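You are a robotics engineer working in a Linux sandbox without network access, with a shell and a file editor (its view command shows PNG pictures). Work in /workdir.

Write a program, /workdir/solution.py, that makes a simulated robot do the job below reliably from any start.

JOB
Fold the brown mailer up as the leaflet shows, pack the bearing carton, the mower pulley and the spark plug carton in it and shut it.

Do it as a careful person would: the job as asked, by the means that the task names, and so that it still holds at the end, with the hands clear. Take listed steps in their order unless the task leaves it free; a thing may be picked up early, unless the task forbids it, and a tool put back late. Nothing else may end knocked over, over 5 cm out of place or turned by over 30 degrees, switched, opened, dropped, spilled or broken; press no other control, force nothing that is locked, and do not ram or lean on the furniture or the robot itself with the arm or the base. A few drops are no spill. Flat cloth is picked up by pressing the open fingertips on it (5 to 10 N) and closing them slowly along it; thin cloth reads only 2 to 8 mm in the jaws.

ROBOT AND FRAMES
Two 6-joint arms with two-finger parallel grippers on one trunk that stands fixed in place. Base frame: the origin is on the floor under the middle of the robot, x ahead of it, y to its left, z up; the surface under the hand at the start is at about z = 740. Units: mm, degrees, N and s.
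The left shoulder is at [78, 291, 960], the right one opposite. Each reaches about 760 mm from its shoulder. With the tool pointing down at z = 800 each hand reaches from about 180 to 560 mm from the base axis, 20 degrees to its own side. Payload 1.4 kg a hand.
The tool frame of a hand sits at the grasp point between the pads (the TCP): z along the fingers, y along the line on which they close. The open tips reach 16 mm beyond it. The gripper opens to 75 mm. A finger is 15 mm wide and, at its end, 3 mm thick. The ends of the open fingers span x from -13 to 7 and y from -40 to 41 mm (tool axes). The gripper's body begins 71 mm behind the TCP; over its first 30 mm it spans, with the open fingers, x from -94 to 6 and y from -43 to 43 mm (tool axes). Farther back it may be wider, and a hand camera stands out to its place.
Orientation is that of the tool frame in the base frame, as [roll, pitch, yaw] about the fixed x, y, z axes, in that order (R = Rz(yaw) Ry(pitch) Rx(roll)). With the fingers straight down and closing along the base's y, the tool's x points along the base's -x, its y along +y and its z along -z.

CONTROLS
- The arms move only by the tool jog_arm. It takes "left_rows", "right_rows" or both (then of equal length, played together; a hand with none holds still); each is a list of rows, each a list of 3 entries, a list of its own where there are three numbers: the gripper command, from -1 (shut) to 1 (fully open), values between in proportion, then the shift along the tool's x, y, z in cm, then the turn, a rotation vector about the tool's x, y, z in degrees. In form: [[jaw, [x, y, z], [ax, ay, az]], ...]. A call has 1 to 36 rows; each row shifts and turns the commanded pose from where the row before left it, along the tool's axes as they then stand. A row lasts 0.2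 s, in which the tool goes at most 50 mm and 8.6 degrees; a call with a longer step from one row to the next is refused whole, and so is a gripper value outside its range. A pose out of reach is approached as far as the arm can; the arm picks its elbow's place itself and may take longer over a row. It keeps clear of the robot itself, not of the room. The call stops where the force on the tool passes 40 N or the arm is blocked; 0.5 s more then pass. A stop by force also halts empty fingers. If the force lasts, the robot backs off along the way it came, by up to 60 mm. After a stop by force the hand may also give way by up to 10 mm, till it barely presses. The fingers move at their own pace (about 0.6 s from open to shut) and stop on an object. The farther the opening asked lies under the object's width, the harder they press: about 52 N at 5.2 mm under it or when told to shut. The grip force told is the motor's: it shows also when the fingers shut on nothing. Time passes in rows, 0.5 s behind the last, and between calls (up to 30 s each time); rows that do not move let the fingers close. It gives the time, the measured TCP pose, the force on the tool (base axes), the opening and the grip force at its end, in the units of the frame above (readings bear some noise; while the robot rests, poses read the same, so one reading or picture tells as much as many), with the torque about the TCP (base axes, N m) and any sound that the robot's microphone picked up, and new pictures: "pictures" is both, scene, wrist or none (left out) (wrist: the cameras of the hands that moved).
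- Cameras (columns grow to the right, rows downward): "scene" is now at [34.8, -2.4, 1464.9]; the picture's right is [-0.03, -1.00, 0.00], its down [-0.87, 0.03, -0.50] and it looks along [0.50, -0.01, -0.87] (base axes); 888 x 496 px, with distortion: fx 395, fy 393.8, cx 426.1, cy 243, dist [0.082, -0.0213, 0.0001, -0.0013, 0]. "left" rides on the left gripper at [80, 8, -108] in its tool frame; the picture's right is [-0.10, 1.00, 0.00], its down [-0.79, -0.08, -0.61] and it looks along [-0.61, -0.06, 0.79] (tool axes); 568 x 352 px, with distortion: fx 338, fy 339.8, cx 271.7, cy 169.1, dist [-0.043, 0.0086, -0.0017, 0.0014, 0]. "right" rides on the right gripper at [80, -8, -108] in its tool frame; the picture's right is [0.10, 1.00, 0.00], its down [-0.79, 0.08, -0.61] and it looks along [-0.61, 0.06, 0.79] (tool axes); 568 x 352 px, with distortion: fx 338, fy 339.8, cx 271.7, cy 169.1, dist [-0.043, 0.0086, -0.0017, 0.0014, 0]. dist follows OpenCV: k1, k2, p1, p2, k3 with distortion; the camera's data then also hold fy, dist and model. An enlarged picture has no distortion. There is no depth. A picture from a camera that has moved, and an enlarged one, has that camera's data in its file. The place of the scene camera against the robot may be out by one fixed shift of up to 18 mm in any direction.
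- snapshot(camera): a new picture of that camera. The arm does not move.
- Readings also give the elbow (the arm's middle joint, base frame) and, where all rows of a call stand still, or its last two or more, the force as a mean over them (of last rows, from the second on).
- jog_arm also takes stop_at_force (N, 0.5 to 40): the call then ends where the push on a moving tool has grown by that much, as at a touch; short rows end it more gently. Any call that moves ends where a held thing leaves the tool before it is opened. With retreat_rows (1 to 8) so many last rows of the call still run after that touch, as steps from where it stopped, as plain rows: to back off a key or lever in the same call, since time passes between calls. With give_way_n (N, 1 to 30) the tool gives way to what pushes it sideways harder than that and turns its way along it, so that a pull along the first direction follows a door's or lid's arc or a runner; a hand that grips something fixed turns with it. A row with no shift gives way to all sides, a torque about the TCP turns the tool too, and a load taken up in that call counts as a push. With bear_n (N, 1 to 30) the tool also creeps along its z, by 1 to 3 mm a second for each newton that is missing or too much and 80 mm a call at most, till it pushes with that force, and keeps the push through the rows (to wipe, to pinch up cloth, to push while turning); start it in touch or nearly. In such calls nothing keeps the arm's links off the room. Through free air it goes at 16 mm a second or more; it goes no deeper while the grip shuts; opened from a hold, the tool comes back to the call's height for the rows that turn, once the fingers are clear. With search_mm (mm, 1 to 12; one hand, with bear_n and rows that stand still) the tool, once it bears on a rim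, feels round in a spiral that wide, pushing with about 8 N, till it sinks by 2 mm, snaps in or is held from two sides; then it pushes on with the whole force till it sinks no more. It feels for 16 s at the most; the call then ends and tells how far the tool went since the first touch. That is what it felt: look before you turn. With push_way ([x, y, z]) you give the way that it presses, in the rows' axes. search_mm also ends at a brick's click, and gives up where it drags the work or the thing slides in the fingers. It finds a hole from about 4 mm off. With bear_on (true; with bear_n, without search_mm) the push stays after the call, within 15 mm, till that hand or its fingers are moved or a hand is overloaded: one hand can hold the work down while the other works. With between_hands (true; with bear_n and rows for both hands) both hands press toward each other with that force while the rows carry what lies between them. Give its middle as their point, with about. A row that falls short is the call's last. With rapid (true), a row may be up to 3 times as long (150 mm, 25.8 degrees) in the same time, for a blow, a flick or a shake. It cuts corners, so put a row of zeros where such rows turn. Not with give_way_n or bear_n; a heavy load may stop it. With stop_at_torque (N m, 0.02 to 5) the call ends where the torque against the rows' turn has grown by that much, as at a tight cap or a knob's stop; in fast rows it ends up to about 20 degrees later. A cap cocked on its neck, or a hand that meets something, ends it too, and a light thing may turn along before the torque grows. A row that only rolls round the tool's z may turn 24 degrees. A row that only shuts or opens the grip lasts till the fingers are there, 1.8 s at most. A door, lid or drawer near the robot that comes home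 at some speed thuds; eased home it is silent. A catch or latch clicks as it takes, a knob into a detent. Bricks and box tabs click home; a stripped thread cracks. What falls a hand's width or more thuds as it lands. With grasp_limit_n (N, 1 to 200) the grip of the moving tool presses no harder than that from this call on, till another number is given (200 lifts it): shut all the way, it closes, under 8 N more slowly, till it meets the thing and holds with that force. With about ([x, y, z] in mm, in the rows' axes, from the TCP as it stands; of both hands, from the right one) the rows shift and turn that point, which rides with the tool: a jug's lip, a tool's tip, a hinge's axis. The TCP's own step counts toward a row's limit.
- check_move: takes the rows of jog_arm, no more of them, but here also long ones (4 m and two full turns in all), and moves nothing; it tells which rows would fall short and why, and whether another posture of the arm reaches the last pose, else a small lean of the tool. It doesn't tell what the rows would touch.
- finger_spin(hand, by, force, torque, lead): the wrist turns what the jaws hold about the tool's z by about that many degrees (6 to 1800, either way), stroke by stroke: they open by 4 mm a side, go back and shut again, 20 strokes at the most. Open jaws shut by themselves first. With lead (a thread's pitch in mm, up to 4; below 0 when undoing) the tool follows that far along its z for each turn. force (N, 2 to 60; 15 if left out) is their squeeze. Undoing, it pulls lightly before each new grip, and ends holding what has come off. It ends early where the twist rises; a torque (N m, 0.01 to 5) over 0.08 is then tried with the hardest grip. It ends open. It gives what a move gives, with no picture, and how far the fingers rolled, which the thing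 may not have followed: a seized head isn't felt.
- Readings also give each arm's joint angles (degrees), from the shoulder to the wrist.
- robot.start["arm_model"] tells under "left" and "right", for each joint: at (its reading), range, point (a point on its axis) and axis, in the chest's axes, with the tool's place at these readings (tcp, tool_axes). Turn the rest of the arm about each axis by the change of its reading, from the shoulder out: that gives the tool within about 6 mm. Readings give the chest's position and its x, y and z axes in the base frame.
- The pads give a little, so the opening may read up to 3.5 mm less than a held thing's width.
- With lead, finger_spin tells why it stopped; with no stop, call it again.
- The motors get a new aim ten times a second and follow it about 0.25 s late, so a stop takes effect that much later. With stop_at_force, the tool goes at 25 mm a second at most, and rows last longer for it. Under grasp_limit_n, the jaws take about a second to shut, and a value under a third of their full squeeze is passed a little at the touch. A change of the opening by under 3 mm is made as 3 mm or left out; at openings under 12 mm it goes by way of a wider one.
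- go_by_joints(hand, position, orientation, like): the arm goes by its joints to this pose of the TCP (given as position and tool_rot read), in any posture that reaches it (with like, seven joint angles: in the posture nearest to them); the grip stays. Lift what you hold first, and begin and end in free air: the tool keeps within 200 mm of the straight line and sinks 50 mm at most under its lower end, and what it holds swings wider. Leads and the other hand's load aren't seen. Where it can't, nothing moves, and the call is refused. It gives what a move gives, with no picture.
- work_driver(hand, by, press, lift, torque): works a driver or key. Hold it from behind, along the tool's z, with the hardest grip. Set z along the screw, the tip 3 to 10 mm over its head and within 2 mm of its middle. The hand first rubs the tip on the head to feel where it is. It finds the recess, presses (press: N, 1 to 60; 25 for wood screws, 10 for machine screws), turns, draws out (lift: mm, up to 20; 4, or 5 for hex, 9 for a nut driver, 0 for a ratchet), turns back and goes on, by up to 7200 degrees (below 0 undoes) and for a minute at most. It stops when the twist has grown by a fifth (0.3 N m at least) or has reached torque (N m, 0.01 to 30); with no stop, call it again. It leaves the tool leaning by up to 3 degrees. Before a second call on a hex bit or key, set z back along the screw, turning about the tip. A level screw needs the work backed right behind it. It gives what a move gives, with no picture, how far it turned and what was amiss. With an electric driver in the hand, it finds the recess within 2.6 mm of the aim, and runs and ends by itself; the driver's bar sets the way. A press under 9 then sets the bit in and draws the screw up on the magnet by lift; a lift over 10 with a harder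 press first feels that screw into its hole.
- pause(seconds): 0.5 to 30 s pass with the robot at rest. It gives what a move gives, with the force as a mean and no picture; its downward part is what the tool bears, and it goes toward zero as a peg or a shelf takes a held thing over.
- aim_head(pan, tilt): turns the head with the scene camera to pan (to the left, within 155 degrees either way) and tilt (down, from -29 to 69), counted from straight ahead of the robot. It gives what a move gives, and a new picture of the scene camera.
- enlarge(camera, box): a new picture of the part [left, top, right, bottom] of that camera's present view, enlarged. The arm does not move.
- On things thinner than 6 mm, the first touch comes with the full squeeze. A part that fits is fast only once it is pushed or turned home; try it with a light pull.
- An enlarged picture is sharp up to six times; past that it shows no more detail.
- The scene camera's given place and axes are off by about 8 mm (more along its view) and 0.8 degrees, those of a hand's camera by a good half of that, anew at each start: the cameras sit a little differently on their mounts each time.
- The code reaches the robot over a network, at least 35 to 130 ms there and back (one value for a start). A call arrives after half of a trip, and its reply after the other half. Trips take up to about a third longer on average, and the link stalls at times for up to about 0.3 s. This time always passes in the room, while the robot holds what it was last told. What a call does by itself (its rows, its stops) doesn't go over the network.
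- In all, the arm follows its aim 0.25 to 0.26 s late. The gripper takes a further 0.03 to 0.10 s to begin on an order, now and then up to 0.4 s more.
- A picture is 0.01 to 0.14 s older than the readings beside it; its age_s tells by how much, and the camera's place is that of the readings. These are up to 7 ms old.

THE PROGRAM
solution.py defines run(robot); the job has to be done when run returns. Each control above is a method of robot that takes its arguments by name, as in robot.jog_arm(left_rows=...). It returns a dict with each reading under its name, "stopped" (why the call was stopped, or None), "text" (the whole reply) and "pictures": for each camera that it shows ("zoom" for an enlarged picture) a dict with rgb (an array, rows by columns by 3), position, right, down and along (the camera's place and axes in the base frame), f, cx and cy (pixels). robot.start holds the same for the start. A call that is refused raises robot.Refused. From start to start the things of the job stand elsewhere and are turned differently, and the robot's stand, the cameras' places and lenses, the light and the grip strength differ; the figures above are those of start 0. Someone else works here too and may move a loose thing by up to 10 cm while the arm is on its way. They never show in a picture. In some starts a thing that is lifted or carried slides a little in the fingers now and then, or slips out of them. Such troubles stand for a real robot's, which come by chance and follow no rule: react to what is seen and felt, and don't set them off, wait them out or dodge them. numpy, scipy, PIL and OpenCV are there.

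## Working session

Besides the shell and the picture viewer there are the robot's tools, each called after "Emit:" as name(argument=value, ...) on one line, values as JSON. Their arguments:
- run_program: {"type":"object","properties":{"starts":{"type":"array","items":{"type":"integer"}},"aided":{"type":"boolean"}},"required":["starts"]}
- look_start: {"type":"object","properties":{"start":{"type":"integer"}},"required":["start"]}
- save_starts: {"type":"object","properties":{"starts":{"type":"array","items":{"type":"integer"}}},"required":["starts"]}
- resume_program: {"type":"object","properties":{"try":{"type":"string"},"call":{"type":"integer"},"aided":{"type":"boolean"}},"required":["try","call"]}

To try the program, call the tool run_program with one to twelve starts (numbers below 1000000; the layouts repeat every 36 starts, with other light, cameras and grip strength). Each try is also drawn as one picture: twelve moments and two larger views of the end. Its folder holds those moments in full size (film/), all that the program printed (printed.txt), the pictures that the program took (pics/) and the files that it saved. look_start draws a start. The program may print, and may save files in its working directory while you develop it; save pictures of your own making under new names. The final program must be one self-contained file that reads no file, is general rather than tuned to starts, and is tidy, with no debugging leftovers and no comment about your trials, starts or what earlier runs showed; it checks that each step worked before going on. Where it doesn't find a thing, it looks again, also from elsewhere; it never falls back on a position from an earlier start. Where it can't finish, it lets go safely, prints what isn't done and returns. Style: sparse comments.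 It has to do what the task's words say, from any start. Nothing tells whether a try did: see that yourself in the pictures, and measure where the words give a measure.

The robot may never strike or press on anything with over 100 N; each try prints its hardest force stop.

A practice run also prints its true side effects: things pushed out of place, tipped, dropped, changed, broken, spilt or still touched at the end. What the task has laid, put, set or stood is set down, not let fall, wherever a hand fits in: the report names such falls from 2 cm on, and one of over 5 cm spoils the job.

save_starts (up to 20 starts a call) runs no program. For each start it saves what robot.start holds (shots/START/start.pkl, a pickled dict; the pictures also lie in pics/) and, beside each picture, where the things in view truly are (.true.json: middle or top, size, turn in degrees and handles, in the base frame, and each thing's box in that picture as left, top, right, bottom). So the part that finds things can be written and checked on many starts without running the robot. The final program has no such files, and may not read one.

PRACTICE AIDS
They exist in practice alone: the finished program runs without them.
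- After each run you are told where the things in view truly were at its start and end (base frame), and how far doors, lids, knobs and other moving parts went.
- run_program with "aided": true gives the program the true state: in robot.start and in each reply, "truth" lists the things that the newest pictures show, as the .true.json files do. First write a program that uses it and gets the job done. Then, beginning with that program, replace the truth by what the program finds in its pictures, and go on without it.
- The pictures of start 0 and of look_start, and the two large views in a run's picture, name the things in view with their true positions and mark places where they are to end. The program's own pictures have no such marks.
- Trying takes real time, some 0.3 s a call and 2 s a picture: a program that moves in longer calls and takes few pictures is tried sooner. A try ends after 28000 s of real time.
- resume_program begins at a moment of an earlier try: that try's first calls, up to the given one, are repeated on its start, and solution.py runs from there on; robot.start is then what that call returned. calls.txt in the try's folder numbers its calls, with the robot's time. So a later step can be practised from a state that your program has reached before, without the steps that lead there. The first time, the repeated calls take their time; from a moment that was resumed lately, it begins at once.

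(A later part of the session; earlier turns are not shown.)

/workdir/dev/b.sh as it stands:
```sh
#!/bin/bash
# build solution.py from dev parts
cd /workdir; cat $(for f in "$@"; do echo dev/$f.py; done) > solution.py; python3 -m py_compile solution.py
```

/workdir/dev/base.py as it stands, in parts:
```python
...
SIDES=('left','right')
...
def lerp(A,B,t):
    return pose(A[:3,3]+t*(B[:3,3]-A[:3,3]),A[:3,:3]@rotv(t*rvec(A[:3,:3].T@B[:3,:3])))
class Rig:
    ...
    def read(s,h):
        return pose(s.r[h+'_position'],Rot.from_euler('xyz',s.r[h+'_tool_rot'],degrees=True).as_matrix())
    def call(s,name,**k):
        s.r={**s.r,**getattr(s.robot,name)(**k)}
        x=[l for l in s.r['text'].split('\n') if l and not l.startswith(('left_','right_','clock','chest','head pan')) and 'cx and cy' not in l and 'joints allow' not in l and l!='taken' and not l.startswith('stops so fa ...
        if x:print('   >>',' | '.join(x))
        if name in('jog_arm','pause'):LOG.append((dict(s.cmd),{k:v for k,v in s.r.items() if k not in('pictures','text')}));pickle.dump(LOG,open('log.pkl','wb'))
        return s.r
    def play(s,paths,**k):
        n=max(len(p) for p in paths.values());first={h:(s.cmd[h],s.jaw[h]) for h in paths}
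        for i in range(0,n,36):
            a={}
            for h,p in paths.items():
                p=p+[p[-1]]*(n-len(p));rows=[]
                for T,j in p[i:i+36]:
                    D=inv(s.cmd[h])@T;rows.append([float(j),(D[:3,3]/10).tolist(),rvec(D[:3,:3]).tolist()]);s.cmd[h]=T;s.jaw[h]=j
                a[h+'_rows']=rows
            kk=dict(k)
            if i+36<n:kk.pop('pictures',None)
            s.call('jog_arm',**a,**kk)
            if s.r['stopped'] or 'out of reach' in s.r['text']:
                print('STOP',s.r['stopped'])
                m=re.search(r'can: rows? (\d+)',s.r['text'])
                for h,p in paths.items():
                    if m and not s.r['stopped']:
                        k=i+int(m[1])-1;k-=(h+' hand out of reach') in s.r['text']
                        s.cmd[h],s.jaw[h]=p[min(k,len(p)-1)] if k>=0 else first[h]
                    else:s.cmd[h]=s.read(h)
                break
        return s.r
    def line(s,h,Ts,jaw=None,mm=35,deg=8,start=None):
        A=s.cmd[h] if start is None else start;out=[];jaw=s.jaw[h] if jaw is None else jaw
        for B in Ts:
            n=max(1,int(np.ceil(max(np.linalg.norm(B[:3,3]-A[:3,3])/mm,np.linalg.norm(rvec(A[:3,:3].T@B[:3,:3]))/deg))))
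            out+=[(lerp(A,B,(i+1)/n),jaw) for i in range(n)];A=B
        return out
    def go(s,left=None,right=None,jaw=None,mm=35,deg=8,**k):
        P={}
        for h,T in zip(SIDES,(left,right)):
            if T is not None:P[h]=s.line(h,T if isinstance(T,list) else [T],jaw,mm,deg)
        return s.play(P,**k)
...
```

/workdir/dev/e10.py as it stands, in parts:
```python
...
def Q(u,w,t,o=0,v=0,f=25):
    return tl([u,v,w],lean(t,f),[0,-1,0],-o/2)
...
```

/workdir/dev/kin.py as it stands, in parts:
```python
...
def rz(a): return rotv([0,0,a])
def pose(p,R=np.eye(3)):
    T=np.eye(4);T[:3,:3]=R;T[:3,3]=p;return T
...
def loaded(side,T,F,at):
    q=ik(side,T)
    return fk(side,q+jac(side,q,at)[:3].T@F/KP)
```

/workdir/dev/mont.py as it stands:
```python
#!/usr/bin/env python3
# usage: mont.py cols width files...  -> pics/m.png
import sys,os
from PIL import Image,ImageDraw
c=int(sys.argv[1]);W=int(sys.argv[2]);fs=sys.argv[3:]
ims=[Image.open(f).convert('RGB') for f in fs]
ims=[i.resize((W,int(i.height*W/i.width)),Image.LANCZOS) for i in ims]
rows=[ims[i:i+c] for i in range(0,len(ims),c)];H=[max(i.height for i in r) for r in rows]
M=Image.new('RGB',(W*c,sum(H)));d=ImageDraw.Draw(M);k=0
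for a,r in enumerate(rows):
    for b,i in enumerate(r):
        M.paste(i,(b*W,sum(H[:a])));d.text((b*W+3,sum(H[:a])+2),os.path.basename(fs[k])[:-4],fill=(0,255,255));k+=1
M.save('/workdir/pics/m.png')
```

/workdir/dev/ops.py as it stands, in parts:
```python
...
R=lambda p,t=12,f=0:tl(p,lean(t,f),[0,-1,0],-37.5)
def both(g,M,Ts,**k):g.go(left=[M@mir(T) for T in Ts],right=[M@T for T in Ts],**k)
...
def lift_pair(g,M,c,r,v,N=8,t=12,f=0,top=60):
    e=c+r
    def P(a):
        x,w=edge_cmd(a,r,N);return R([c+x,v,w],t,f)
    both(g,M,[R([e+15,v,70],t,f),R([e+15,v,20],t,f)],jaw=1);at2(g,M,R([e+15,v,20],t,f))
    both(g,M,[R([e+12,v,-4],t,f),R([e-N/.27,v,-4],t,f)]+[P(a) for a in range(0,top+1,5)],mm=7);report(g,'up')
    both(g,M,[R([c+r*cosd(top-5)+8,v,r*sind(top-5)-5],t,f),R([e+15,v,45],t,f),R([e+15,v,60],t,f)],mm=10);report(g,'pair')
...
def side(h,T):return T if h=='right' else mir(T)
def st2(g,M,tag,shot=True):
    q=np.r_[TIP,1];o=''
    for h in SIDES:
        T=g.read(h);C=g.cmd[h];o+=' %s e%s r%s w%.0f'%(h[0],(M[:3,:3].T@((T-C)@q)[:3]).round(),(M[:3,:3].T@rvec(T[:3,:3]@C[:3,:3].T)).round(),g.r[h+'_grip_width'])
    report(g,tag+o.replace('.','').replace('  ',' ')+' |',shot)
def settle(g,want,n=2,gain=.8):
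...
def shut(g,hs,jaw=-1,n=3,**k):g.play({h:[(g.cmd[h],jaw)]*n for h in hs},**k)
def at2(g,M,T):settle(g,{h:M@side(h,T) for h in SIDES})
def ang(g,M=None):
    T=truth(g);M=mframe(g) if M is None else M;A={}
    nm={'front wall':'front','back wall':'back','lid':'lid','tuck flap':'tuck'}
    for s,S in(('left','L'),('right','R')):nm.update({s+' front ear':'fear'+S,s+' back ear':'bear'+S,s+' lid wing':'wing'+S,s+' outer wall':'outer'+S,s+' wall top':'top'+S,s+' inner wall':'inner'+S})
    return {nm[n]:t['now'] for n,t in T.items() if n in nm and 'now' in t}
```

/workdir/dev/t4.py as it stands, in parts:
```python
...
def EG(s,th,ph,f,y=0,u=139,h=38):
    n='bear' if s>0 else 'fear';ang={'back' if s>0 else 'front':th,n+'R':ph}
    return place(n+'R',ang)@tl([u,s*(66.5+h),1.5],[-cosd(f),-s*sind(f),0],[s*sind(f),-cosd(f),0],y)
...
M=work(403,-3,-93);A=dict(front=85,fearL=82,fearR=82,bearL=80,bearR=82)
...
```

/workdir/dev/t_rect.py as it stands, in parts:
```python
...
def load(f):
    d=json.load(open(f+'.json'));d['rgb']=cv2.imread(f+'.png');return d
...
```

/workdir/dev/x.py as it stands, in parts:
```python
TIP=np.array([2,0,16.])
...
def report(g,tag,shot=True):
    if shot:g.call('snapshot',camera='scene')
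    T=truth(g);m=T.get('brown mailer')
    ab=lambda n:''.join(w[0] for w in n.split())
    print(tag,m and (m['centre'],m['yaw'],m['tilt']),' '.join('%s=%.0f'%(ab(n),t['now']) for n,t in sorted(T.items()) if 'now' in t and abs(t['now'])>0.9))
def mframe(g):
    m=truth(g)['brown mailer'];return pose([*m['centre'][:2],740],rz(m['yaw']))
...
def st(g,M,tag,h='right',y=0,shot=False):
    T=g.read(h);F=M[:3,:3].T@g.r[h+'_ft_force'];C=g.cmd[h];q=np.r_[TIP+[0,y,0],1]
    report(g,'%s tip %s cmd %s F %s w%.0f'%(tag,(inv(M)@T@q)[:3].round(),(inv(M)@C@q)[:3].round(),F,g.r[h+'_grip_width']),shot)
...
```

View /workdir/pics/m.png

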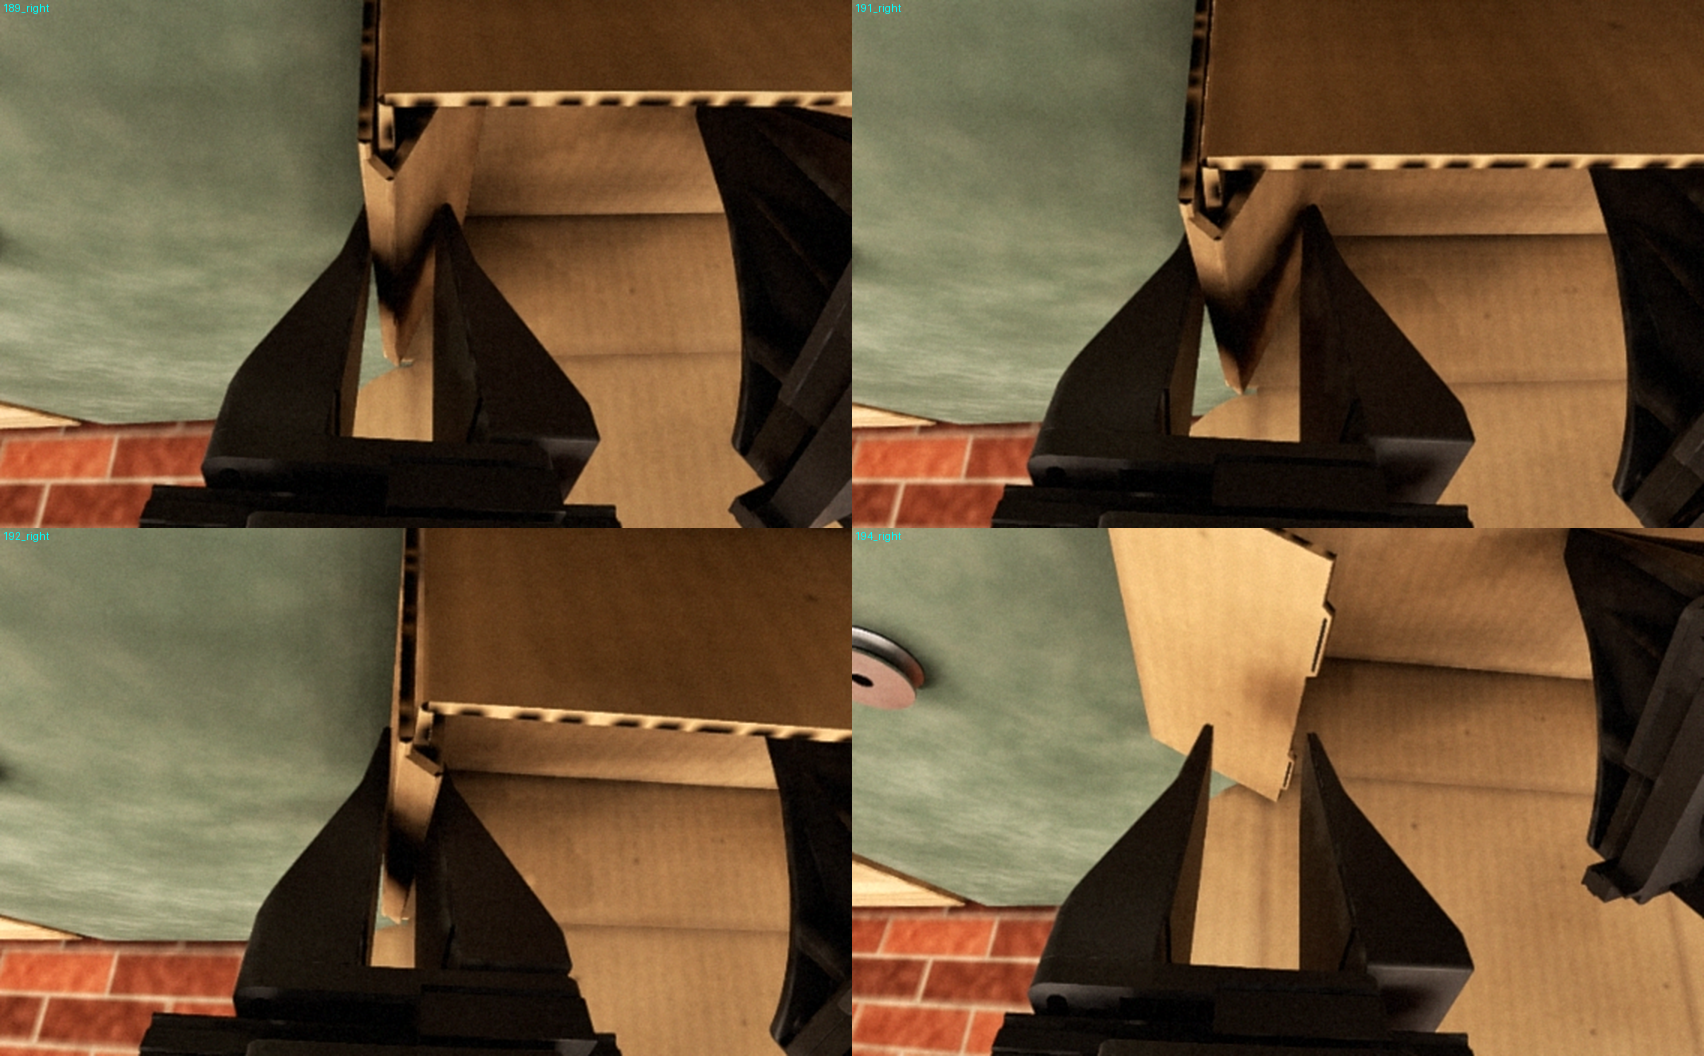

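```bash
cd /workdir; cat > dev/e11.py <<'E'
def run(robot):
    g=Rig(robot);report(g,'start');M=mframe(g);h='right';S=lambda T:M@side(h,T)
    g.go(right=g.cmd[h]@pose([0,0,-10]),jaw=16/37.5-1)
    T=g.read(h)
    for lim in (10,20,20):
        g.go(right=S(Q(113,38,0,16)),jaw=16/37.5-1,mm=8);settle(g,{h:S(Q(113,38,0,16))});st(g,M,'up',h)
        g.play({h:[(g.cmd[h],-1)]*5},grasp_limit_n=lim);st(g,M,'grip%d'%lim,h)
        g.go(right=loaded(h,S(Q(113,20,0,16)),[0,0,-1.4*lim],TIP),mm=6);st(g,M,'down',h)
        g.play({h:[(g.cmd[h],-1)]*3},grasp_limit_n=200,pictures='wrist');st(g,M,'full',h)
        g.go(right=S(Q(113,20,0,16)),mm=10);g.play({h:[(g.cmd[h],16/37.5-1)]*3});st(g,M,'open',h)
E
dev/b.sh kin model base x ops e10 e11
```

```text
(no output)
```

Emit:
resume_program(try="runs/034_start7", call=163, aided=true)

```text
start 7: the program ran to its end; ended at 512 s after 25 calls; force stops 0; side effects: spares box right side is still touched; spares box right inner is still touched; spares box front is still touched; picture: runs/035_start7/film.png
truly, at the start (base frame, mm): brown mailer middle [367.0, -46.0, 741.0], turned -90.0 degrees; bearing carton middle [418.0, 270.0, 748.0], turned 34.0 degrees; brown mailer inside top [371.0, -46.0, 743.0], turned -90.0 degrees; mower pulley middle [452.0, -342.0, 748.0], turned -23.0 degrees; spark plug carton middle [492.0, 403.0, 749.0], turned -170.0 degrees; brown mailer left inner wall middle [368.0, 169.0, 741.0], turned to 0.0 degrees (shut 90.0, open 0.0); brown mailer right front ear middle [268.0, -180.0, 741.0], turned to -0.0 degrees (shut 90.0, open 0.0); brown mailer right outer wall middle [367.0, -188.0, 741.0], turned to 0.0 degrees (shut 90.0, open 0.0); brown mailer front wall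 middle [268.0, -45.0, 741.0], turned to 0.0 degrees (shut 90.0, open 0.0); brown mailer left wall top middle [368.0, 133.0, 741.0], turned to 0.0 degrees (shut 90.0, open 0.0); brown mailer right wall top middle [366.0, -225.0, 741.0], turned to 0.0 degrees (shut 90.0, open 0.0); brown mailer left outer wall middle [368.0, 96.0, 741.0], turned to 0.0 degrees (shut 90.0, open 0.0); brown mailer left front ear middle [269.0, 90.0, 741.0], turned to -0.0 degrees (shut 90.0, open 0.0); brown mailer right inner wall middle [366.0, -261.0, 741.0], turned to 0.0 degrees (shut 90.0, open 0.0); brown mailer right back ear middle [465.0, -181.0, 741.0], turned to 0.0 degrees (shut 90.0, open 0.0); brown mailer back wall middle [467.0, -46.0, 741.0], turned to -0.0 degrees (shut 90.0, open 0.0)
truly, at the end (base frame, mm): brown mailer middle [467.0, -4.0, 742.0], turned -107.0 degrees; bearing carton middle [426.0, 300.0, 748.0], turned 32.0 degrees; brown mailer inside top [471.0, -5.0, 743.0], turned -107.0 degrees; mower pulley middle [452.0, -342.0, 748.0], turned -23.0 degrees; brown mailer right inner wall middle [438.0, -97.0, 780.0], turned to 115.3 degrees (shut 90.0, open 0.0); brown mailer right outer wall middle [435.0, -107.0, 776.0], turned to 89.9 degrees (shut 90.0, open 0.0); brown mailer right wall top middle [435.0, -104.0, 811.0], turned to 55.5 degrees (shut 90.0, open 0.0); brown mailer right front ear middle [397.0, -92.0, 778.0], turned to 89.6 degrees (shut 90.0, open 0.0); brown mailer front wall middle [399.0, 17.0, 775.0], turned to 82.8 degrees (shut 90.0, open 0.0); brown mailer left front ear middle [460.0, 113.0, 777.0], turned to 81.9 degrees (shut 90.0, open 0.0); brown mailer back wall middle [534.0, -25.0, 775.0], turned to 82.8 degrees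 (shut 90.0, open 0.0); brown mailer right lid wing middle [515.0, -146.0, 874.0], turned to -9.9 degrees (shut 90.0, open 0.0); brown mailer left outer wall middle [509.0, 132.0, 742.0], turned to 0.3 degrees (shut 90.0, open 0.0); brown mailer lid middle [547.0, -28.0, 873.0], turned to -0.3 degrees (shut 90.0, open 0.0); brown mailer left wall top middle [520.0, 167.0, 742.0], turned to 0.5 degrees (shut 90.0, open 0.0); brown mailer left lid wing middle [583.0, 88.0, 874.0], turned to 0.1 degrees (shut 90.0, open 0.0)
truly, parts that move: brown mailer left inner wall turns from 90 (shut) to 0 (open) degrees: 0 at the start, 0 to 0 on the way, 0 at the end; brown mailer right front ear turns from 90 (shut) to 0 (open) degrees: -0 at the start, -0 to 90 on the way, 89.6 at the end; brown mailer right outer wall turns from 90 (shut) to 0 (open) degrees: 0 at the start, 0 to 90.4 on the way, 89.9 at the end; brown mailer front wall turns from 90 (shut) to 0 (open) degrees: 0 at the start, 0 to 83.1 on the way, 82.8 at the end; brown mailer left wall top turns from 90 (shut) to 0 (open) degrees: 0 at the start, 0 to 0.7 on the way, 0.5 at the end; brown mailer right wall top turns from 90 (shut) to 0 (open) degrees: 0 at the start, 0 to 61.2 on the way, 55.5 at the end; brown mailer left outer wall turns from 90 (shut) to 0 (open) degrees: 0 at the start, 0 to 1.5 on the way, 0.3 at the end; brown mailer left front ear turns from 90 (shut) to 0 (open) degrees: -0 at the start, -0 to 82.1 on the way, 81.9 at the end
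 rfe=90 riw=124 rlw=-10 row=90 rwt=55
up tip [109.  -1.  33.] cmd [105.   0.  38.] F [ 2.2 -2.1 -2.2] w15 ([464.0, -8.0, 742.0], -106.0, 0) bw=83 fw=82 lfe=82 rfe=90 riw=120 rlw=-10 row=90 rwt=52
grip10 tip [108.  -2.  32.] cmd [105.   0.  38.] F [-0.  -0.6  0.2] w11 ([465.0, -7.0, 742.0], -107.0, 0) bw=83 fw=83 lfe=82 rfe=90 riw=120 rlw=-10 row=90 rwt=57
down tip [110.  -5.  15.] cmd [138. -39. -18.] F [-0.7  0.1 13.1] w10 ([464.0, -7.0, 741.0], -107.0, 0) bw=83 fw=83 lfe=82 rfe=90 riw=119 rlw=-10 row=90 rwt=61
full tip [110.  -5.  15.] cmd [138. -39. -18.] F [ 0.4 -2.  15.7] w9 ([464.0, -7.0, 741.0], -107.0, 0) bw=83 fw=83 lfe=82 rfe=90 riw=119 rlw=-10 row=90 rwt=61
open tip [108.  -0.  17.] cmd [105.   0.  20.] F [-0.  -0.6  0.5] w16 ([465.0, -7.0, 742.0], -107.0, 0) bw=83 fw=83 lfe=82 rfe=90 riw=117 rlw=-10 row=90 rwt=56
up tip [110.  -2.  36.] cmd [105.   0.  38.] F [ 0.8  0.2 -2.8] w16 ([463.0, -10.0, 744.0], -107.0, 1) bw=83 fw=83 lfe=82 low=1 rfe=90 riw=117 rlw=-10 row=90 rwt=54
grip20 tip [112.  -4.  36.] cmd [105.   0.  38.] F [-0.6  0.6  0. ] w9 ([463.0, -10.0, 744.0], -108.0, 1) bw=83 fw=83 lfe=82 low=1 rfe=90 riw=120 rlw=-10 row=90 rwt=59
down tip [117. -15.  17.] cmd [172. -80. -46.] F [ 1.  -1.5 25. ] w9 ([462.0, -9.0, 741.0], -109.0, 0) bw=83 fw=83 lfe=82 rfe=90 riw=118 rlw=-10 row=90 rwt=61
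full tip [116. -15.  16.] cmd [172. -80. -46.] F [ 1.2 -2.5 26.8] w8 ([462.0, -9.0, 741.0], -109.0, 0) bw=83 fw=83 lbe=78 lfe=82 rfe=90 riw=118 rlw=-10 row=90 rwt=61
open tip [104.   3.  27.] cmd [105.   0.  20.] F [ 0.8 -0.7  0.4] w15 ([467.0, -4.0, 742.0], -106.0, 0) bw=83 fw=83 lbe=78 lfe=82 rfe=90 riw=118 rlw=-10 row=90 rwt=55
up tip [105.   0.  37.] cmd [105.   0.  38.] F [ 0.5  0.7 -3.5] w15 ([466.0, -6.0, 744.0], -107.0, 1) bw=83 fw=83 lbe=78 lfe=82 low=2 rfe=90 riw=118 rlw=-10 row=90 rwt=55
grip20 tip [109.  -5.  37.] cmd [105.   0.  38.] F [-1.3 -0.9  0.4] w8 ([464.0, -8.0, 744.0], -109.0, 1) bw=83 fw=83 lbe=78 lfe=82 rfe=90 riw=121 rlw=-10 row=90 rwt=59
down tip [115. -17.  20.] cmd [172. -80. -46.] F [ 0.3 -1.8 28.3] w8 ([462.0, -9.0, 741.0], -110.0, 0) bw=83 fw=83 lbe=78 lfe=82 rfe=90 riw=119 rlw=-10 row=90 rwt=61
full tip [115. -17.  21.] cmd [172. -80. -46.] F [ 0.8 -2.7 28.2] w8 ([462.0, -9.0, 741.0], -110.0, 0) bw=83 fw=83 lbe=78 lfe=82 rfe=90 riw=119 rlw=-10 row=90 rwt=61
open tip [104.   1.  32.] cmd [105.   0.  20.] F [ 1.4 -1.5  1.3] w16 ([467.0, -4.0, 742.0], -107.0, 0) bw=83 fw=83 lbe=78 lfe=82 rfe=90 riw=115 rlw=-10 row=90 rwt=56
```

```bash
cd /workdir; python3 - <<'E'
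import pickle
L=pickle.load(open('runs/035_start7/log.pkl','rb'))
for c,r in L:
    t={x['name'].replace('brown mailer ',''):x.get('now') for x in r['truth'] if 'now' in x}
    print(r['clock'],r['right_grip_width'],r['right_finger_force'],r['right_ft_force'][2],[t.get(k) for k in('right outer wall','right wall top','right inner wall','front wall','back wall')])
E
python3 dev/mont.py 3 568 runs/032_start7/pics/{048_right,118_right,139_right,139_left,071_left}.png runs/033_start7/pics/158_right.png
```

```text
469.3 15.1 3.4 0.8 [90.3, 49.6, 120.7, 82.4, 82.3]
470.5 14.8 1.9 4.2 [90.3, 51.8, 120.3, 82.5, 82.5]
471.3 14.8 2.4 -1.5 [90.3, 52.1, 120.0, 82.5, 82.5]
472.1 14.8 2.5 -2.2 [90.3, 52.2, 120.0, 82.5, 82.6]
474.2 10.6 6.2 0.2 [90.4, 57.4, 120.5, 82.7, 82.7]
477.4 9.5 9.7 13.1 [90.4, 60.8, 118.9, 82.9, 82.9]
478.6 8.7 52.3 15.7 [90.3, 60.9, 118.8, 82.9, 83.0]
480.6 8.5 51.6 2.1 [90.3, 60.6, 119.1, 82.9, 83.0]
482.0 15.8 0.6 0.5 [90.0, 56.2, 117.2, 82.9, 82.9]
483.1 15.8 0.8 -2.6 [90.0, 55.6, 117.3, 82.9, 82.9]
483.9 16.0 0.9 -3.1 [90.0, 54.3, 117.1, 82.9, 82.9]
484.7 15.8 1.6 -2.8 [90.0, 54.0, 117.0, 82.9, 82.9]
486.9 8.8 18.7 0.0 [90.4, 59.3, 120.3, 82.9, 82.9]
491.9 9.0 20.2 25.0 [90.3, 61.2, 118.5, 83.0, 83.1]
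493.1 8.4 51.7 26.8 [90.3, 61.2, 118.5, 83.1, 83.1]
496.1 8.3 52.2 0.9 [90.4, 60.5, 119.2, 83.1, 83.1]
498.1 14.6 1.1 0.4 [90.1, 55.4, 117.9, 82.8, 82.8]
499.3 14.6 1.0 -2.2 [90.1, 55.0, 117.8, 82.8, 82.8]
500.1 14.6 1.4 -3.5 [90.1, 54.8, 117.7, 82.8, 82.8]
501.9 8.5 27.8 0.4 [90.4, 58.9, 120.7, 82.8, 82.9]
506.9 8.5 28.1 28.3 [90.4, 60.7, 118.9, 83.0, 83.0]
508.0 8.5 27.8 28.2 [90.4, 60.9, 118.8, 83.0, 83.1]
511.0 8.5 27.9 3.1 [90.4, 60.2, 119.4, 83.1, 83.1]
512.2 15.7 1.2 1.3 [89.9, 55.5, 115.3, 82.8, 82.8]
```

View /workdir/pics/m.png

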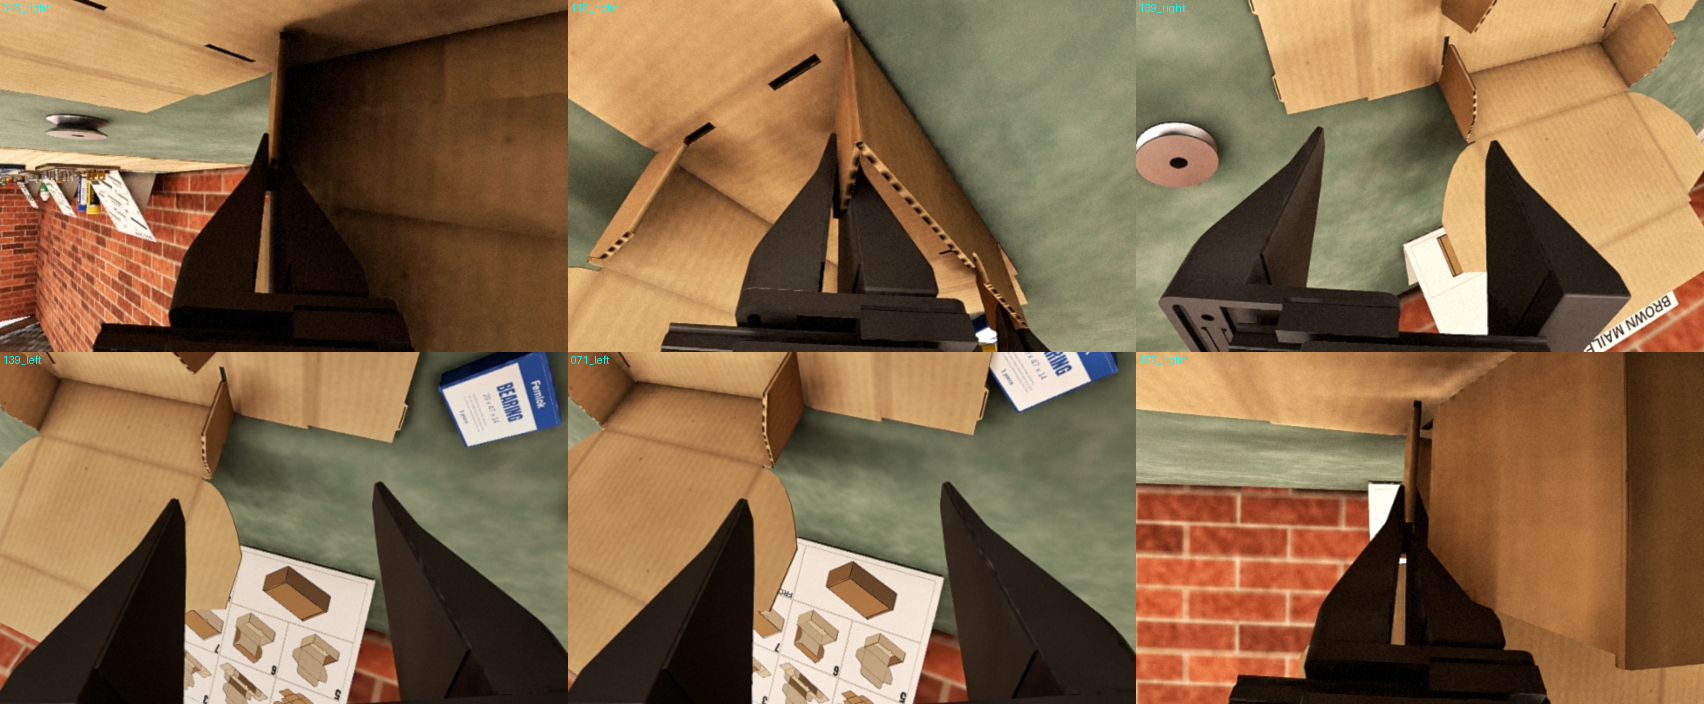

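```bash
cd /workdir
python3 - <<'E'
s=open('/workdir/dev/base.py').read()
a=s.index("            if s.r['stopped'] or 'out of reach'");b=s.index("        return s.r\n    def line")
s=s[:a]+'''            if s.r['stopped'] and 'left the tool' in s.r['stopped']:
                k0=i+int(re.search(r'row (\\d+)',s.r['stopped'])[1])-1;rest={}
                for h,p in paths.items():
                    s.cmd[h]=s.read(h);q=p[min(k0,len(p)-1):]
                    rest[h]=(s.line(h,[q[0][0]],q[0][1],20),q[1:])
                m=max(len(a) for a,b in rest.values())
                return s.play({h:a+[a[-1]]*(m-len(a))+b for h,(a,b) in rest.items()},**k)
'''+s[a:]
open('/workdir/dev/base.py','w').write(s)
E
cat > dev/e12.py <<'E'
def up(z):return pose([0,0,z])
def regrip(g,h,Ts):
    shut(g,[h],-.7);g.go(**{h:Ts});shut(g,[h],n=4)
def carry(g,M,W,T):
    g.go(**{h:[lerp(M,W,t)@side(h,T) for t in np.linspace(0,1,12)] for h in SIDES},mm=15);st2(g,W,'moved',0);return W
def sweep(F,*A):return [F(x) for a,b in zip(A,A[1:]) for x in np.linspace(a,b,int(abs(b-a)/6)+2)[1:]]
def take_flat(g,s,f1,f2,t1):
    M=mframe(g)
    lift_pair(g,M,105,62.5,s*93);M=mframe(g)
    v=s*104
    both(g,M,[R([190,v,30],40)],jaw=1)
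    both(g,M,[R([185,v,5],40),R([152,v,5],40),EG(s,0,40,f1,-37.5)],mm=8)
    P=[(EG(s,0,40,f1,-37.5*c),2*c-1) for c in (.85,.7,.55,.4,.25,.15)]+[(EG(s,0,40,f1),-.7)]
    g.play({h:[(M@side(h,T),j) for T,j in P] for h in SIDES});at2(g,M,EG(s,0,40,f1))
    shut(g,SIDES,n=4);st2(g,M,'pinch')
    both(g,M,[EG(s,a,40,f1) for a in np.linspace(5,t1,9)])
    for h in SIDES:regrip(g,h,[M@side(h,EG(s,t1,40,f)) for f in np.linspace(f1,f2,9)])
    st2(g,M,'regrip');return M
def leave(g,M,T):
    shut(g,SIDES,-.3);report(g,'opened',0)
    both(g,M,[T@pose([0,0,-55]),up(50)@T@pose([0,0,-55])],mm=15)
    both(g,M,[R([240,-20,130],25,15)],jaw=1);at2(g,M,R([240,-20,130],25,15));report(g,'end')
def stageA(g):
    M=take_flat(g,1,0,26,42);W=lambda a:up(np.interp(a,[45,70],[0,10]))@EG(1,a,40,26)
    both(g,M,sweep(W,42,80));M=carry(g,M,pose([435,0,740],rz(-90)),W(80))
    for A in((80,96),(96,38),(38,96),(96,60),(60,96),(96,78)):both(g,M,sweep(W,*A));report(g,'c%d'%A[1],A[1]==96)
    leave(g,M,W(78))
def ears(g,M,s,f2,f3,p3):
    z=up(14*(s>0))
    both(g,M,[z@EG(s,90,a,f2) for a in np.linspace(5,p3,8)])
    for h in SIDES:regrip(g,h,[M@side(h,z@EG(s,90,p3,f)) for f in np.linspace(f2,f3,9)])
    E=lambda a:EG(s,90,a,f3)
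    both(g,M,[E(p3)],mm=8);st2(g,M,'regrip')
    for A in((p3,108),(108,44),(44,108),(108,70),(70,106),(106,87)):both(g,M,sweep(E,*A));report(g,'e%d'%A[1],A[1]>100)
    leave(g,M,E(87))
def WW(s,f):return lambda a:up(np.interp(a,[45,70,105,130],[0,12,12,0]))@EG(s,a,np.interp(a,[45,70,90,100,140],[40,22,2,-4,-10]),f)
def stageB(g):
    M=take_flat(g,-1,10,55,38);W=WW(-1,55)
    both(g,M,sweep(W,38,85));M=carry(g,M,pose([400,0,740],rz(-90)),W(85))
    for A in((85,116),(116,46),(46,114),(114,70),(70,110),(110,90)):both(g,M,sweep(W,*A));report(g,'c%d'%A[1],A[1]>100)
    ears(g,M,-1,55,102,35)
def stageC(g):
    M=mframe(g);A=ang(g);print(A);th=A.get('back',62);ph=max(15,(A.get('bearR',20)+A.get('bearL',20))/2)
    T=up(4)@EG(1,th,ph,26);W=WW(1,26)
    both(g,M,[up(50)@T@pose([0,0,-50]),T@pose([0,0,-45])],jaw=-.1);at2(g,M,T@pose([0,0,-45]))
    both(g,M,[T],mm=12);at2(g,M,T);shut(g,SIDES,n=4);st2(g,M,'pinch')
    both(g,M,[W(max(th,70)+5)]+sweep(W,80,85));M=carry(g,M,pose([410,0,740],rz(-90)),W(85))
    for A in((85,118),(118,80),(80,112),(112,92)):both(g,M,sweep(W,*A));report(g,'c%d'%A[1],A[1]>100)
    ears(g,M,1,26,42,55)
def run(robot):
    g=Rig(robot)
    stageA(g);stageB(g);stageC(g)
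E
dev/b.sh kin model base x ops e12
```

```text
(no output)
```

Emit:
run_program(starts=[7], aided=true)

```text
start 7: the program ran to its end; ended at 207 s after 132 calls; force stops 0; side effects: none; picture: runs/036_start7/film.png
truly, at the start (base frame, mm): brown mailer middle [367.0, -46.0, 741.0], turned -90.0 degrees; bearing carton middle [418.0, 270.0, 748.0], turned 34.0 degrees; brown mailer inside top [371.0, -46.0, 743.0], turned -90.0 degrees; mower pulley middle [452.0, -342.0, 748.0], turned -23.0 degrees; spark plug carton middle [492.0, 403.0, 749.0], turned -170.0 degrees; brown mailer left inner wall middle [368.0, 169.0, 741.0], turned to 0.0 degrees (shut 90.0, open 0.0); brown mailer right front ear middle [268.0, -180.0, 741.0], turned to -0.0 degrees (shut 90.0, open 0.0); brown mailer right outer wall middle [367.0, -188.0, 741.0], turned to 0.0 degrees (shut 90.0, open 0.0); brown mailer front wall middle [268.0, -45.0, 741.0], turned to 0.0 degrees (shut 90.0, open 0.0); brown mailer left wall top middle [368.0, 133.0, 741.0], turned to 0.0 degrees (shut 90.0, open 0.0); brown mailer right wall top middle [366.0, -225.0, 741.0], turned to 0.0 degrees (shut 90.0, open 0.0); brown mailer left outer wall middle [368.0, 96.0, 741.0], turned to 0.0 degrees (shut 90.0, open 0.0); brown mailer left front ear middle [269.0, 90.0, 741.0], turned to -0.0 degrees (shut 90.0, open 0.0); brown mailer right inner wall middle [366.0, -261.0, 741.0], turned to 0.0 degrees (shut 90.0, open 0.0); brown mailer right back ear middle [465.0, -181.0, 741.0], turned to 0.0 degrees (shut 90.0, open 0.0); brown mailer back wall middle [467.0, -46.0, 741.0], turned to -0.0 degrees (shut 90.0, open 0.0)
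truly, at the end (base frame, mm): brown mailer middle [317.0, -63.0, 775.0], turned -109.0 degrees; bearing carton middle [412.0, 306.0, 748.0], turned 6.0 degrees; brown mailer inside top [321.0, -64.0, 774.0], turned -109.0 degrees; mower pulley middle [452.0, -342.0, 748.0], turned -23.0 degrees; spark plug carton middle [492.0, 403.0, 749.0], turned -170.0 degrees; brown mailer left inner wall middle [388.0, 141.0, 777.0], turned to 1.2 degrees (shut 90.0, open 0.0); brown mailer right back ear middle [360.0, -218.0, 752.0], turned to 19.6 degrees (shut 90.0, open 0.0); brown mailer right front ear middle [247.0, -163.0, 842.0], turned to 64.3 degrees (shut 90.0, open 0.0); brown mailer left wall top middle [375.0, 107.0, 775.0], turned to 1.1 degrees (shut 90.0, open 0.0); brown mailer left front ear middle [321.0, 67.0, 841.0], turned to 49.7 degrees (shut 90.0, open 0.0); brown mailer right outer wall middle [272.0, -197.0, 775.0], turned to 0.2 degrees (shut 90.0, open 0.0); brown mailer right lid wing middle [459.0, -240.0, 742.0], turned to 0.9 degrees (shut 90.0, open 0.0); brown mailer right wall top middle [260.0, -232.0, 775.0], turned to 0.8 degrees (shut 90.0, open 0.0); brown mailer left outer wall middle [363.0, 72.0, 775.0], turned to 0.6 degrees (shut 90.0, open 0.0); brown mailer right inner wall middle [249.0, -267.0, 776.0], turned to 1.2 degrees (shut 90.0, open 0.0); brown mailer back wall middle [404.0, -92.0, 742.0], turned to 29.9 degrees (shut 90.0, open 0.0)
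truly, parts that move: brown mailer left inner wall turns from 90 (shut) to 0 (open) degrees: 0 at the start, -1.2 to 2.1 on the way, 1.2 at the end; brown mailer right front ear turns from 90 (shut) to 0 (open) degrees: -0 at the start, -18 to 117.8 on the way, 64.3 at the end; brown mailer right outer wall turns from 90 (shut) to 0 (open) degrees: 0 at the start, -0.7 to 7 on the way, 0.2 at the end; brown mailer front wall turns from 90 (shut) to 0 (open) degrees: 0 at the start, -2.7 to 116.6 on the way, 55.7 at the end; brown mailer left wall top turns from 90 (shut) to 0 (open) degrees: 0 at the start, -1 to 7 on the way, 1.1 at the end; brown mailer right wall top turns from 90 (shut) to 0 (open) degrees: 0 at the start, 0 to 2.2 on the way, 0.8 at the end; brown mailer left outer wall turns from 90 (shut) to 0 (open) degrees: 0 at the start, -1.4 to 7.2 on the way, 0.6 at the end; brown mailer left front ear turns from 90 (shut) to 0 (open) degrees: -0 at the start, -0 to 91.1 on the way, 49.7 at the end
7 lfe=50 llw=1 rbe=20 rfe=65
moved l e[ 2 -4 -5] r[-1 -0 -1] w0 r e[ 0 -0 0] r[ 0 -0 -0] w0 | ([372.0, 2.0, 782.0], -102.0, 37) lbe=27 lfe=50 llw=1 rbe=20
c118 ([372.0, 2.0, 782.0], -102.0, 37) lbe=27 lfe=50 llw=1 rbe=20
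c80 ([372.0, 2.0, 782.0], -102.0, 37) bw=37 lbe=27 lfe=50 llw=1 rbe=20
c112 ([372.0, 2.0, 782.0], -102.0, 37) lbe=27 lfe=50 llw=1 rbe=20
c92 ([372.0, 2.0, 782.0], -102.0, 37) bw=37 lbe=27 lfe=50 llw=1 rbe=20
regrip l e[-1 -3 -2] r[-1 0 0] w0 r e[-2 1 3] r[ 0 0 -0] w0 | ([334.0, -43.0, 780.0], -97.0, 35) bw=35 lbe=27 lfe=50 liw=2 llw=1 low=3 lwt=2 rbe=20 row=1
   >> left hand out of reach, approached as far as the arm can: row 9 (row 9: the arm would meet the other arm; short by 3.0 mm and 3.0 degrees) | right hand out of reach, approached as far as the arm can: row 9 (row 9: the arm would meet the other arm; short by 3.0 mm and 3.0 degrees) | stopped in row 9 (left hand): the arm was blocked (hand on something outside); the commanded pose is now the measured one
STOP stopped in row 9 (left hand): the arm was blocked (hand on something outside); the commanded pose is now the measured one
e108 ([328.0, -54.0, 773.0], -108.0, 28) bw=33 lbe=27 lfe=50 liw=1 llw=1 lwt=1 rbe=20
e44 ([330.0, -57.0, 777.0], -108.0, 32) bw=32 lbe=27 lfe=44 liw=1 lwt=1 rbe=20
   >> left hand out of reach, approached as far as the arm can: row 11 (row 11: the arm would meet the other arm; short by 2.0 mm and 3.0 degrees) | right hand out of reach, approached as far as the arm can: row 11 (row 11: the arm would meet the other arm; short by 2.0 mm and 3.0 degrees) | stopped in row 11 (left hand): the arm was blocked (hand on something outside); the commanded pose is now the measured one
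STOP stopped in row 11 (left hand): the arm was blocked (hand on something outside); the commanded pose is now the measured one
e108 ([328.0, -61.0, 772.0], -108.0, 27) bw=32 lbe=27 lfe=50 liw=1 llw=1 lwt=1 rbe=20
e70 ([329.0, -63.0, 776.0], -108.0, 30) bw=31 lbe=27 lfe=47 liw=1 llw=1 lwt=1 rbe=20
   >> left hand out of reach, approached as far as the arm can: row 7 (row 7: the arm would meet the other arm; short by 2.0 mm and 3.0 degrees)
STOP None
e106 ([328.0, -63.0, 773.0], -108.0, 28) bw=31 lbe=27 lfe=58 liw=1 llw=1 lwt=1 rbe=20
e87 ([328.0, -65.0, 773.0], -108.0, 28) bw=30 lbe=27 lfe=50 liw=1 llw=1 lwt=1 rbe=20
opened ([328.0, -65.0, 774.0], -108.0, 28) bw=30 lbe=27 lfe=50 liw=1 llw=1 lwt=1 rbe=20
end ([317.0, -63.0, 775.0], -109.0, 29) bw=30 lfe=50 liw=1 lwt=1 rbe=20 rfe=64 riw=1
```

```bash
cd /workdir; head -48 runs/036_start7/printed.txt | cut -c1-220
```

```text
up ([361.0, -47.0, 742.0], -91.0, 0) lbe=38 rbe=44
pair ([360.0, -48.0, 742.0], -91.0, 0) lbe=16 rbe=18
pinch l e[ 4 0 10] r[-1 -2 1] w2 r e[-0 -1 -3] r[3 0 3] w2 | ([359.0, -62.0, 748.0], -91.0, 3) lbe=43 llw=1 low=2 rbe=38
   >> left hand out of reach, approached as far as the arm can: row 1 (row 1: the arm can't take that pose from this posture; short by 0.0 mm and 3.0 degrees)
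STOP None
regrip l e[1 1 6] r[-4 -4 1] w2 r e[-2 -0 5] r[-0 2 -0] w2 | ([350.0, -39.0, 747.0], -102.0, 3) bw=29 lbe=44 llw=1 rbe=37 row=1
moved l e[-1 2 -1] r[-3 -3 0] w2 r e[-6 -6 12] r[-1 4 1] w2 | ([423.0, 11.0, 755.0], -100.0, 7) bw=69 lbe=48 llw=1 rbe=34 row=7
c96 ([429.0, 15.0, 759.0], -98.0, 8) lbe=51 lfe=1 liw=-1 llw=1 lwt=-1 rbe=32 row=6 rwt=2
c38 ([423.0, 8.0, 754.0], -101.0, 8) bw=34 lbe=47 llw=1 low=2 rbe=36 rwt=1
c96 ([430.0, 15.0, 759.0], -98.0, 8) lbe=52 lfe=1 llw=1 rbe=32 row=6 rwt=2
c60 ([424.0, 12.0, 766.0], -101.0, 16) bw=64 lbe=50 liw=2 llw=1 low=7 lwt=3 rbe=34 rwt=1
c96 ([431.0, 16.0, 758.0], -98.0, 8) lbe=53 lfe=1 llw=1 low=-1 rbe=31 row=6 rwt=2
c78 ([427.0, 11.0, 752.0], -98.0, 5) bw=66 lbe=48 llw=1 low=-1 rbe=36 row=6 rwt=1
opened ([395.0, -5.0, 754.0], -92.0, 10) bw=37 lbe=34 llw=1 rbe=20 row=1 rwt=1
end ([408.0, -6.0, 781.0], -91.0, 36) fw=1 lbe=28 lfe=1 rbe=20 rfe=1 row=1 rwt=1
up ([392.0, -23.0, 742.0], -92.0, 0) lbe=28 lfe=49 liw=1 lwt=1 rbe=20 rfe=73 rwt=1
pair ([391.0, -24.0, 742.0], -94.0, 0) lbe=28 lfe=22 liw=1 lwt=1 rbe=20 rfe=37
   >> right hand out of reach, approached as far as the arm can: row 12 (row 12: the arm would meet the robot's body; short by 7.0 mm and 4.0 degrees)
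STOP None
   >> right hand out of reach, approached as far as the arm can: row 1 (row 1: the arm would meet the robot's body; short by 8.0 mm and 7.0 degrees)
STOP None
   >> right hand out of reach, approached as far as the arm can: row 1 (row 1: the arm would meet the robot's body; short by 17.0 mm and 6.0 degrees)
STOP None
   >> right hand out of reach, approached as far as the arm can: row 1 (row 1: the arm would meet the robot's body; short by 18.0 mm and 7.0 degrees)
STOP None
pinch l e[ 1 -1 2] r[-1 -1 0] w2 r e[-11 -4  9] r[-1 -7 7] w3 | ([386.0, -25.0, 749.0], -94.0, 3) fw=-3 lbe=27 lfe=44 liw=1 low=3 lwt=1 rbe=20 rfe=45
regrip l e[ 3 12 8] r[ 2 -1 0] w3 r e[-18  3 16] r[-3 -5 6] w2 | ([404.0, -30.0, 752.0], -103.0, 8) fw=29 lbe=27 lfe=35 liw=1 low=1 lwt=1 rbe=20 rfe=49
moved l e[ 3 13 6] r[ 3 -0 -0] w4 r e[-25 15 26] r[ 1 -2 6] w2 | ([418.0, 12.0, 768.0], -88.0, 10) fw=86 lbe=27 lfe=13 low=3 lwt=6 rbe=20 rfe=6
c116 ([412.0, 24.0, 761.0], -76.0, 6) fw=117 lbe=27 lfe=5 liw=1 low=-1 lwt=6 rbe=20 rfe=-18
c46 ([404.0, 2.0, 751.0], -96.0, 4) fw=47 lbe=27 lfe=38 liw=1 low=4 lwt=1 rbe=20 rfe=45
c114 ([409.0, 23.0, 760.0], -76.0, 5) fw=115 lbe=27 lfe=5 liw=2 low=-1 lwt=5 rbe=20 rfe=-18
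c70 ([405.0, 15.0, 762.0], -88.0, 9) fw=73 lbe=27 lfe=27 liw=1 low=7 lwt=1 rbe=20 rfe=18
c110 ([407.0, 24.0, 762.0], -76.0, 6) fw=112 lbe=27 lfe=6 liw=2 low=-1 lwt=5 rbe=20 rfe=-17
c90 ([397.0, 21.0, 765.0], -80.0, 8) fw=96 lbe=27 lfe=8 liw=1 low=1 lwt=7 rbe=20 rfe=-7
regrip l e[-8 -5 -3] r[-2 1 0] w3 r e[-17 -0  7] r[-4 -6 4] w3 | ([405.0, 15.0, 758.0], -93.0, 7) fw=86 lbe=27 lfe=34 liw=1 low=5 lwt=1 rbe=20 rfe=37
   >> left hand out of reach, approached as far as the arm can: row 13 (row 13: the arm would meet the other arm; short by 2.0 mm and 3.0 degrees) | right hand out of reach, approached as far as the arm can: row 13 (row 
STOP None
e108 ([402.0, -14.0, 758.0], -101.0, 8) fw=84 lbe=27 lfe=90 liw=1 low=4 lwt=1 rbe=20 rfe=114
e44 ([403.0, 5.0, 758.0], -97.0, 8) fw=86 lbe=27 lfe=40 liw=1 low=6 lwt=1 rbe=20 rfe=53
   >> left hand out of reach, approached as far as the arm can: row 11 (row 11: the arm would meet the other arm; short by 2.0 mm and 3.0 degrees) | right hand out of reach, approached as far as the arm can: row 11 (row 
STOP None
e108 ([402.0, -18.0, 757.0], -103.0, 8) fw=83 lbe=27 lfe=91 liw=1 low=4 lwt=1 rbe=20 rfe=118
e70 ([402.0, -7.0, 757.0], -101.0, 7) fw=85 lbe=27 lfe=65 liw=1 low=5 lwt=1 rbe=20 rfe=86
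   >> left hand out of reach, approached as far as the arm can: row 7 (row 7: the arm would meet the other arm; short by 2.0 mm and 3.0 degrees) | right hand out of reach, approached as far as the arm can: row 7 (row 7: 
STOP None
e106 ([403.0, -19.0, 757.0], -103.0, 8) fw=83 lbe=27 lfe=91 liw=1 low=3 lwt=1 rbe=20 rfe=117
e87 ([402.0, -16.0, 756.0], -103.0, 7) fw=84 lbe=27 lfe=81 liw=1 low=4 lwt=1 rbe=20 rfe=105
opened ([411.0, -17.0, 750.0], -102.0, 7) fw=71 lbe=27 lfe=72 liw=1 lwt=1 rbe=20 rfe=102
```

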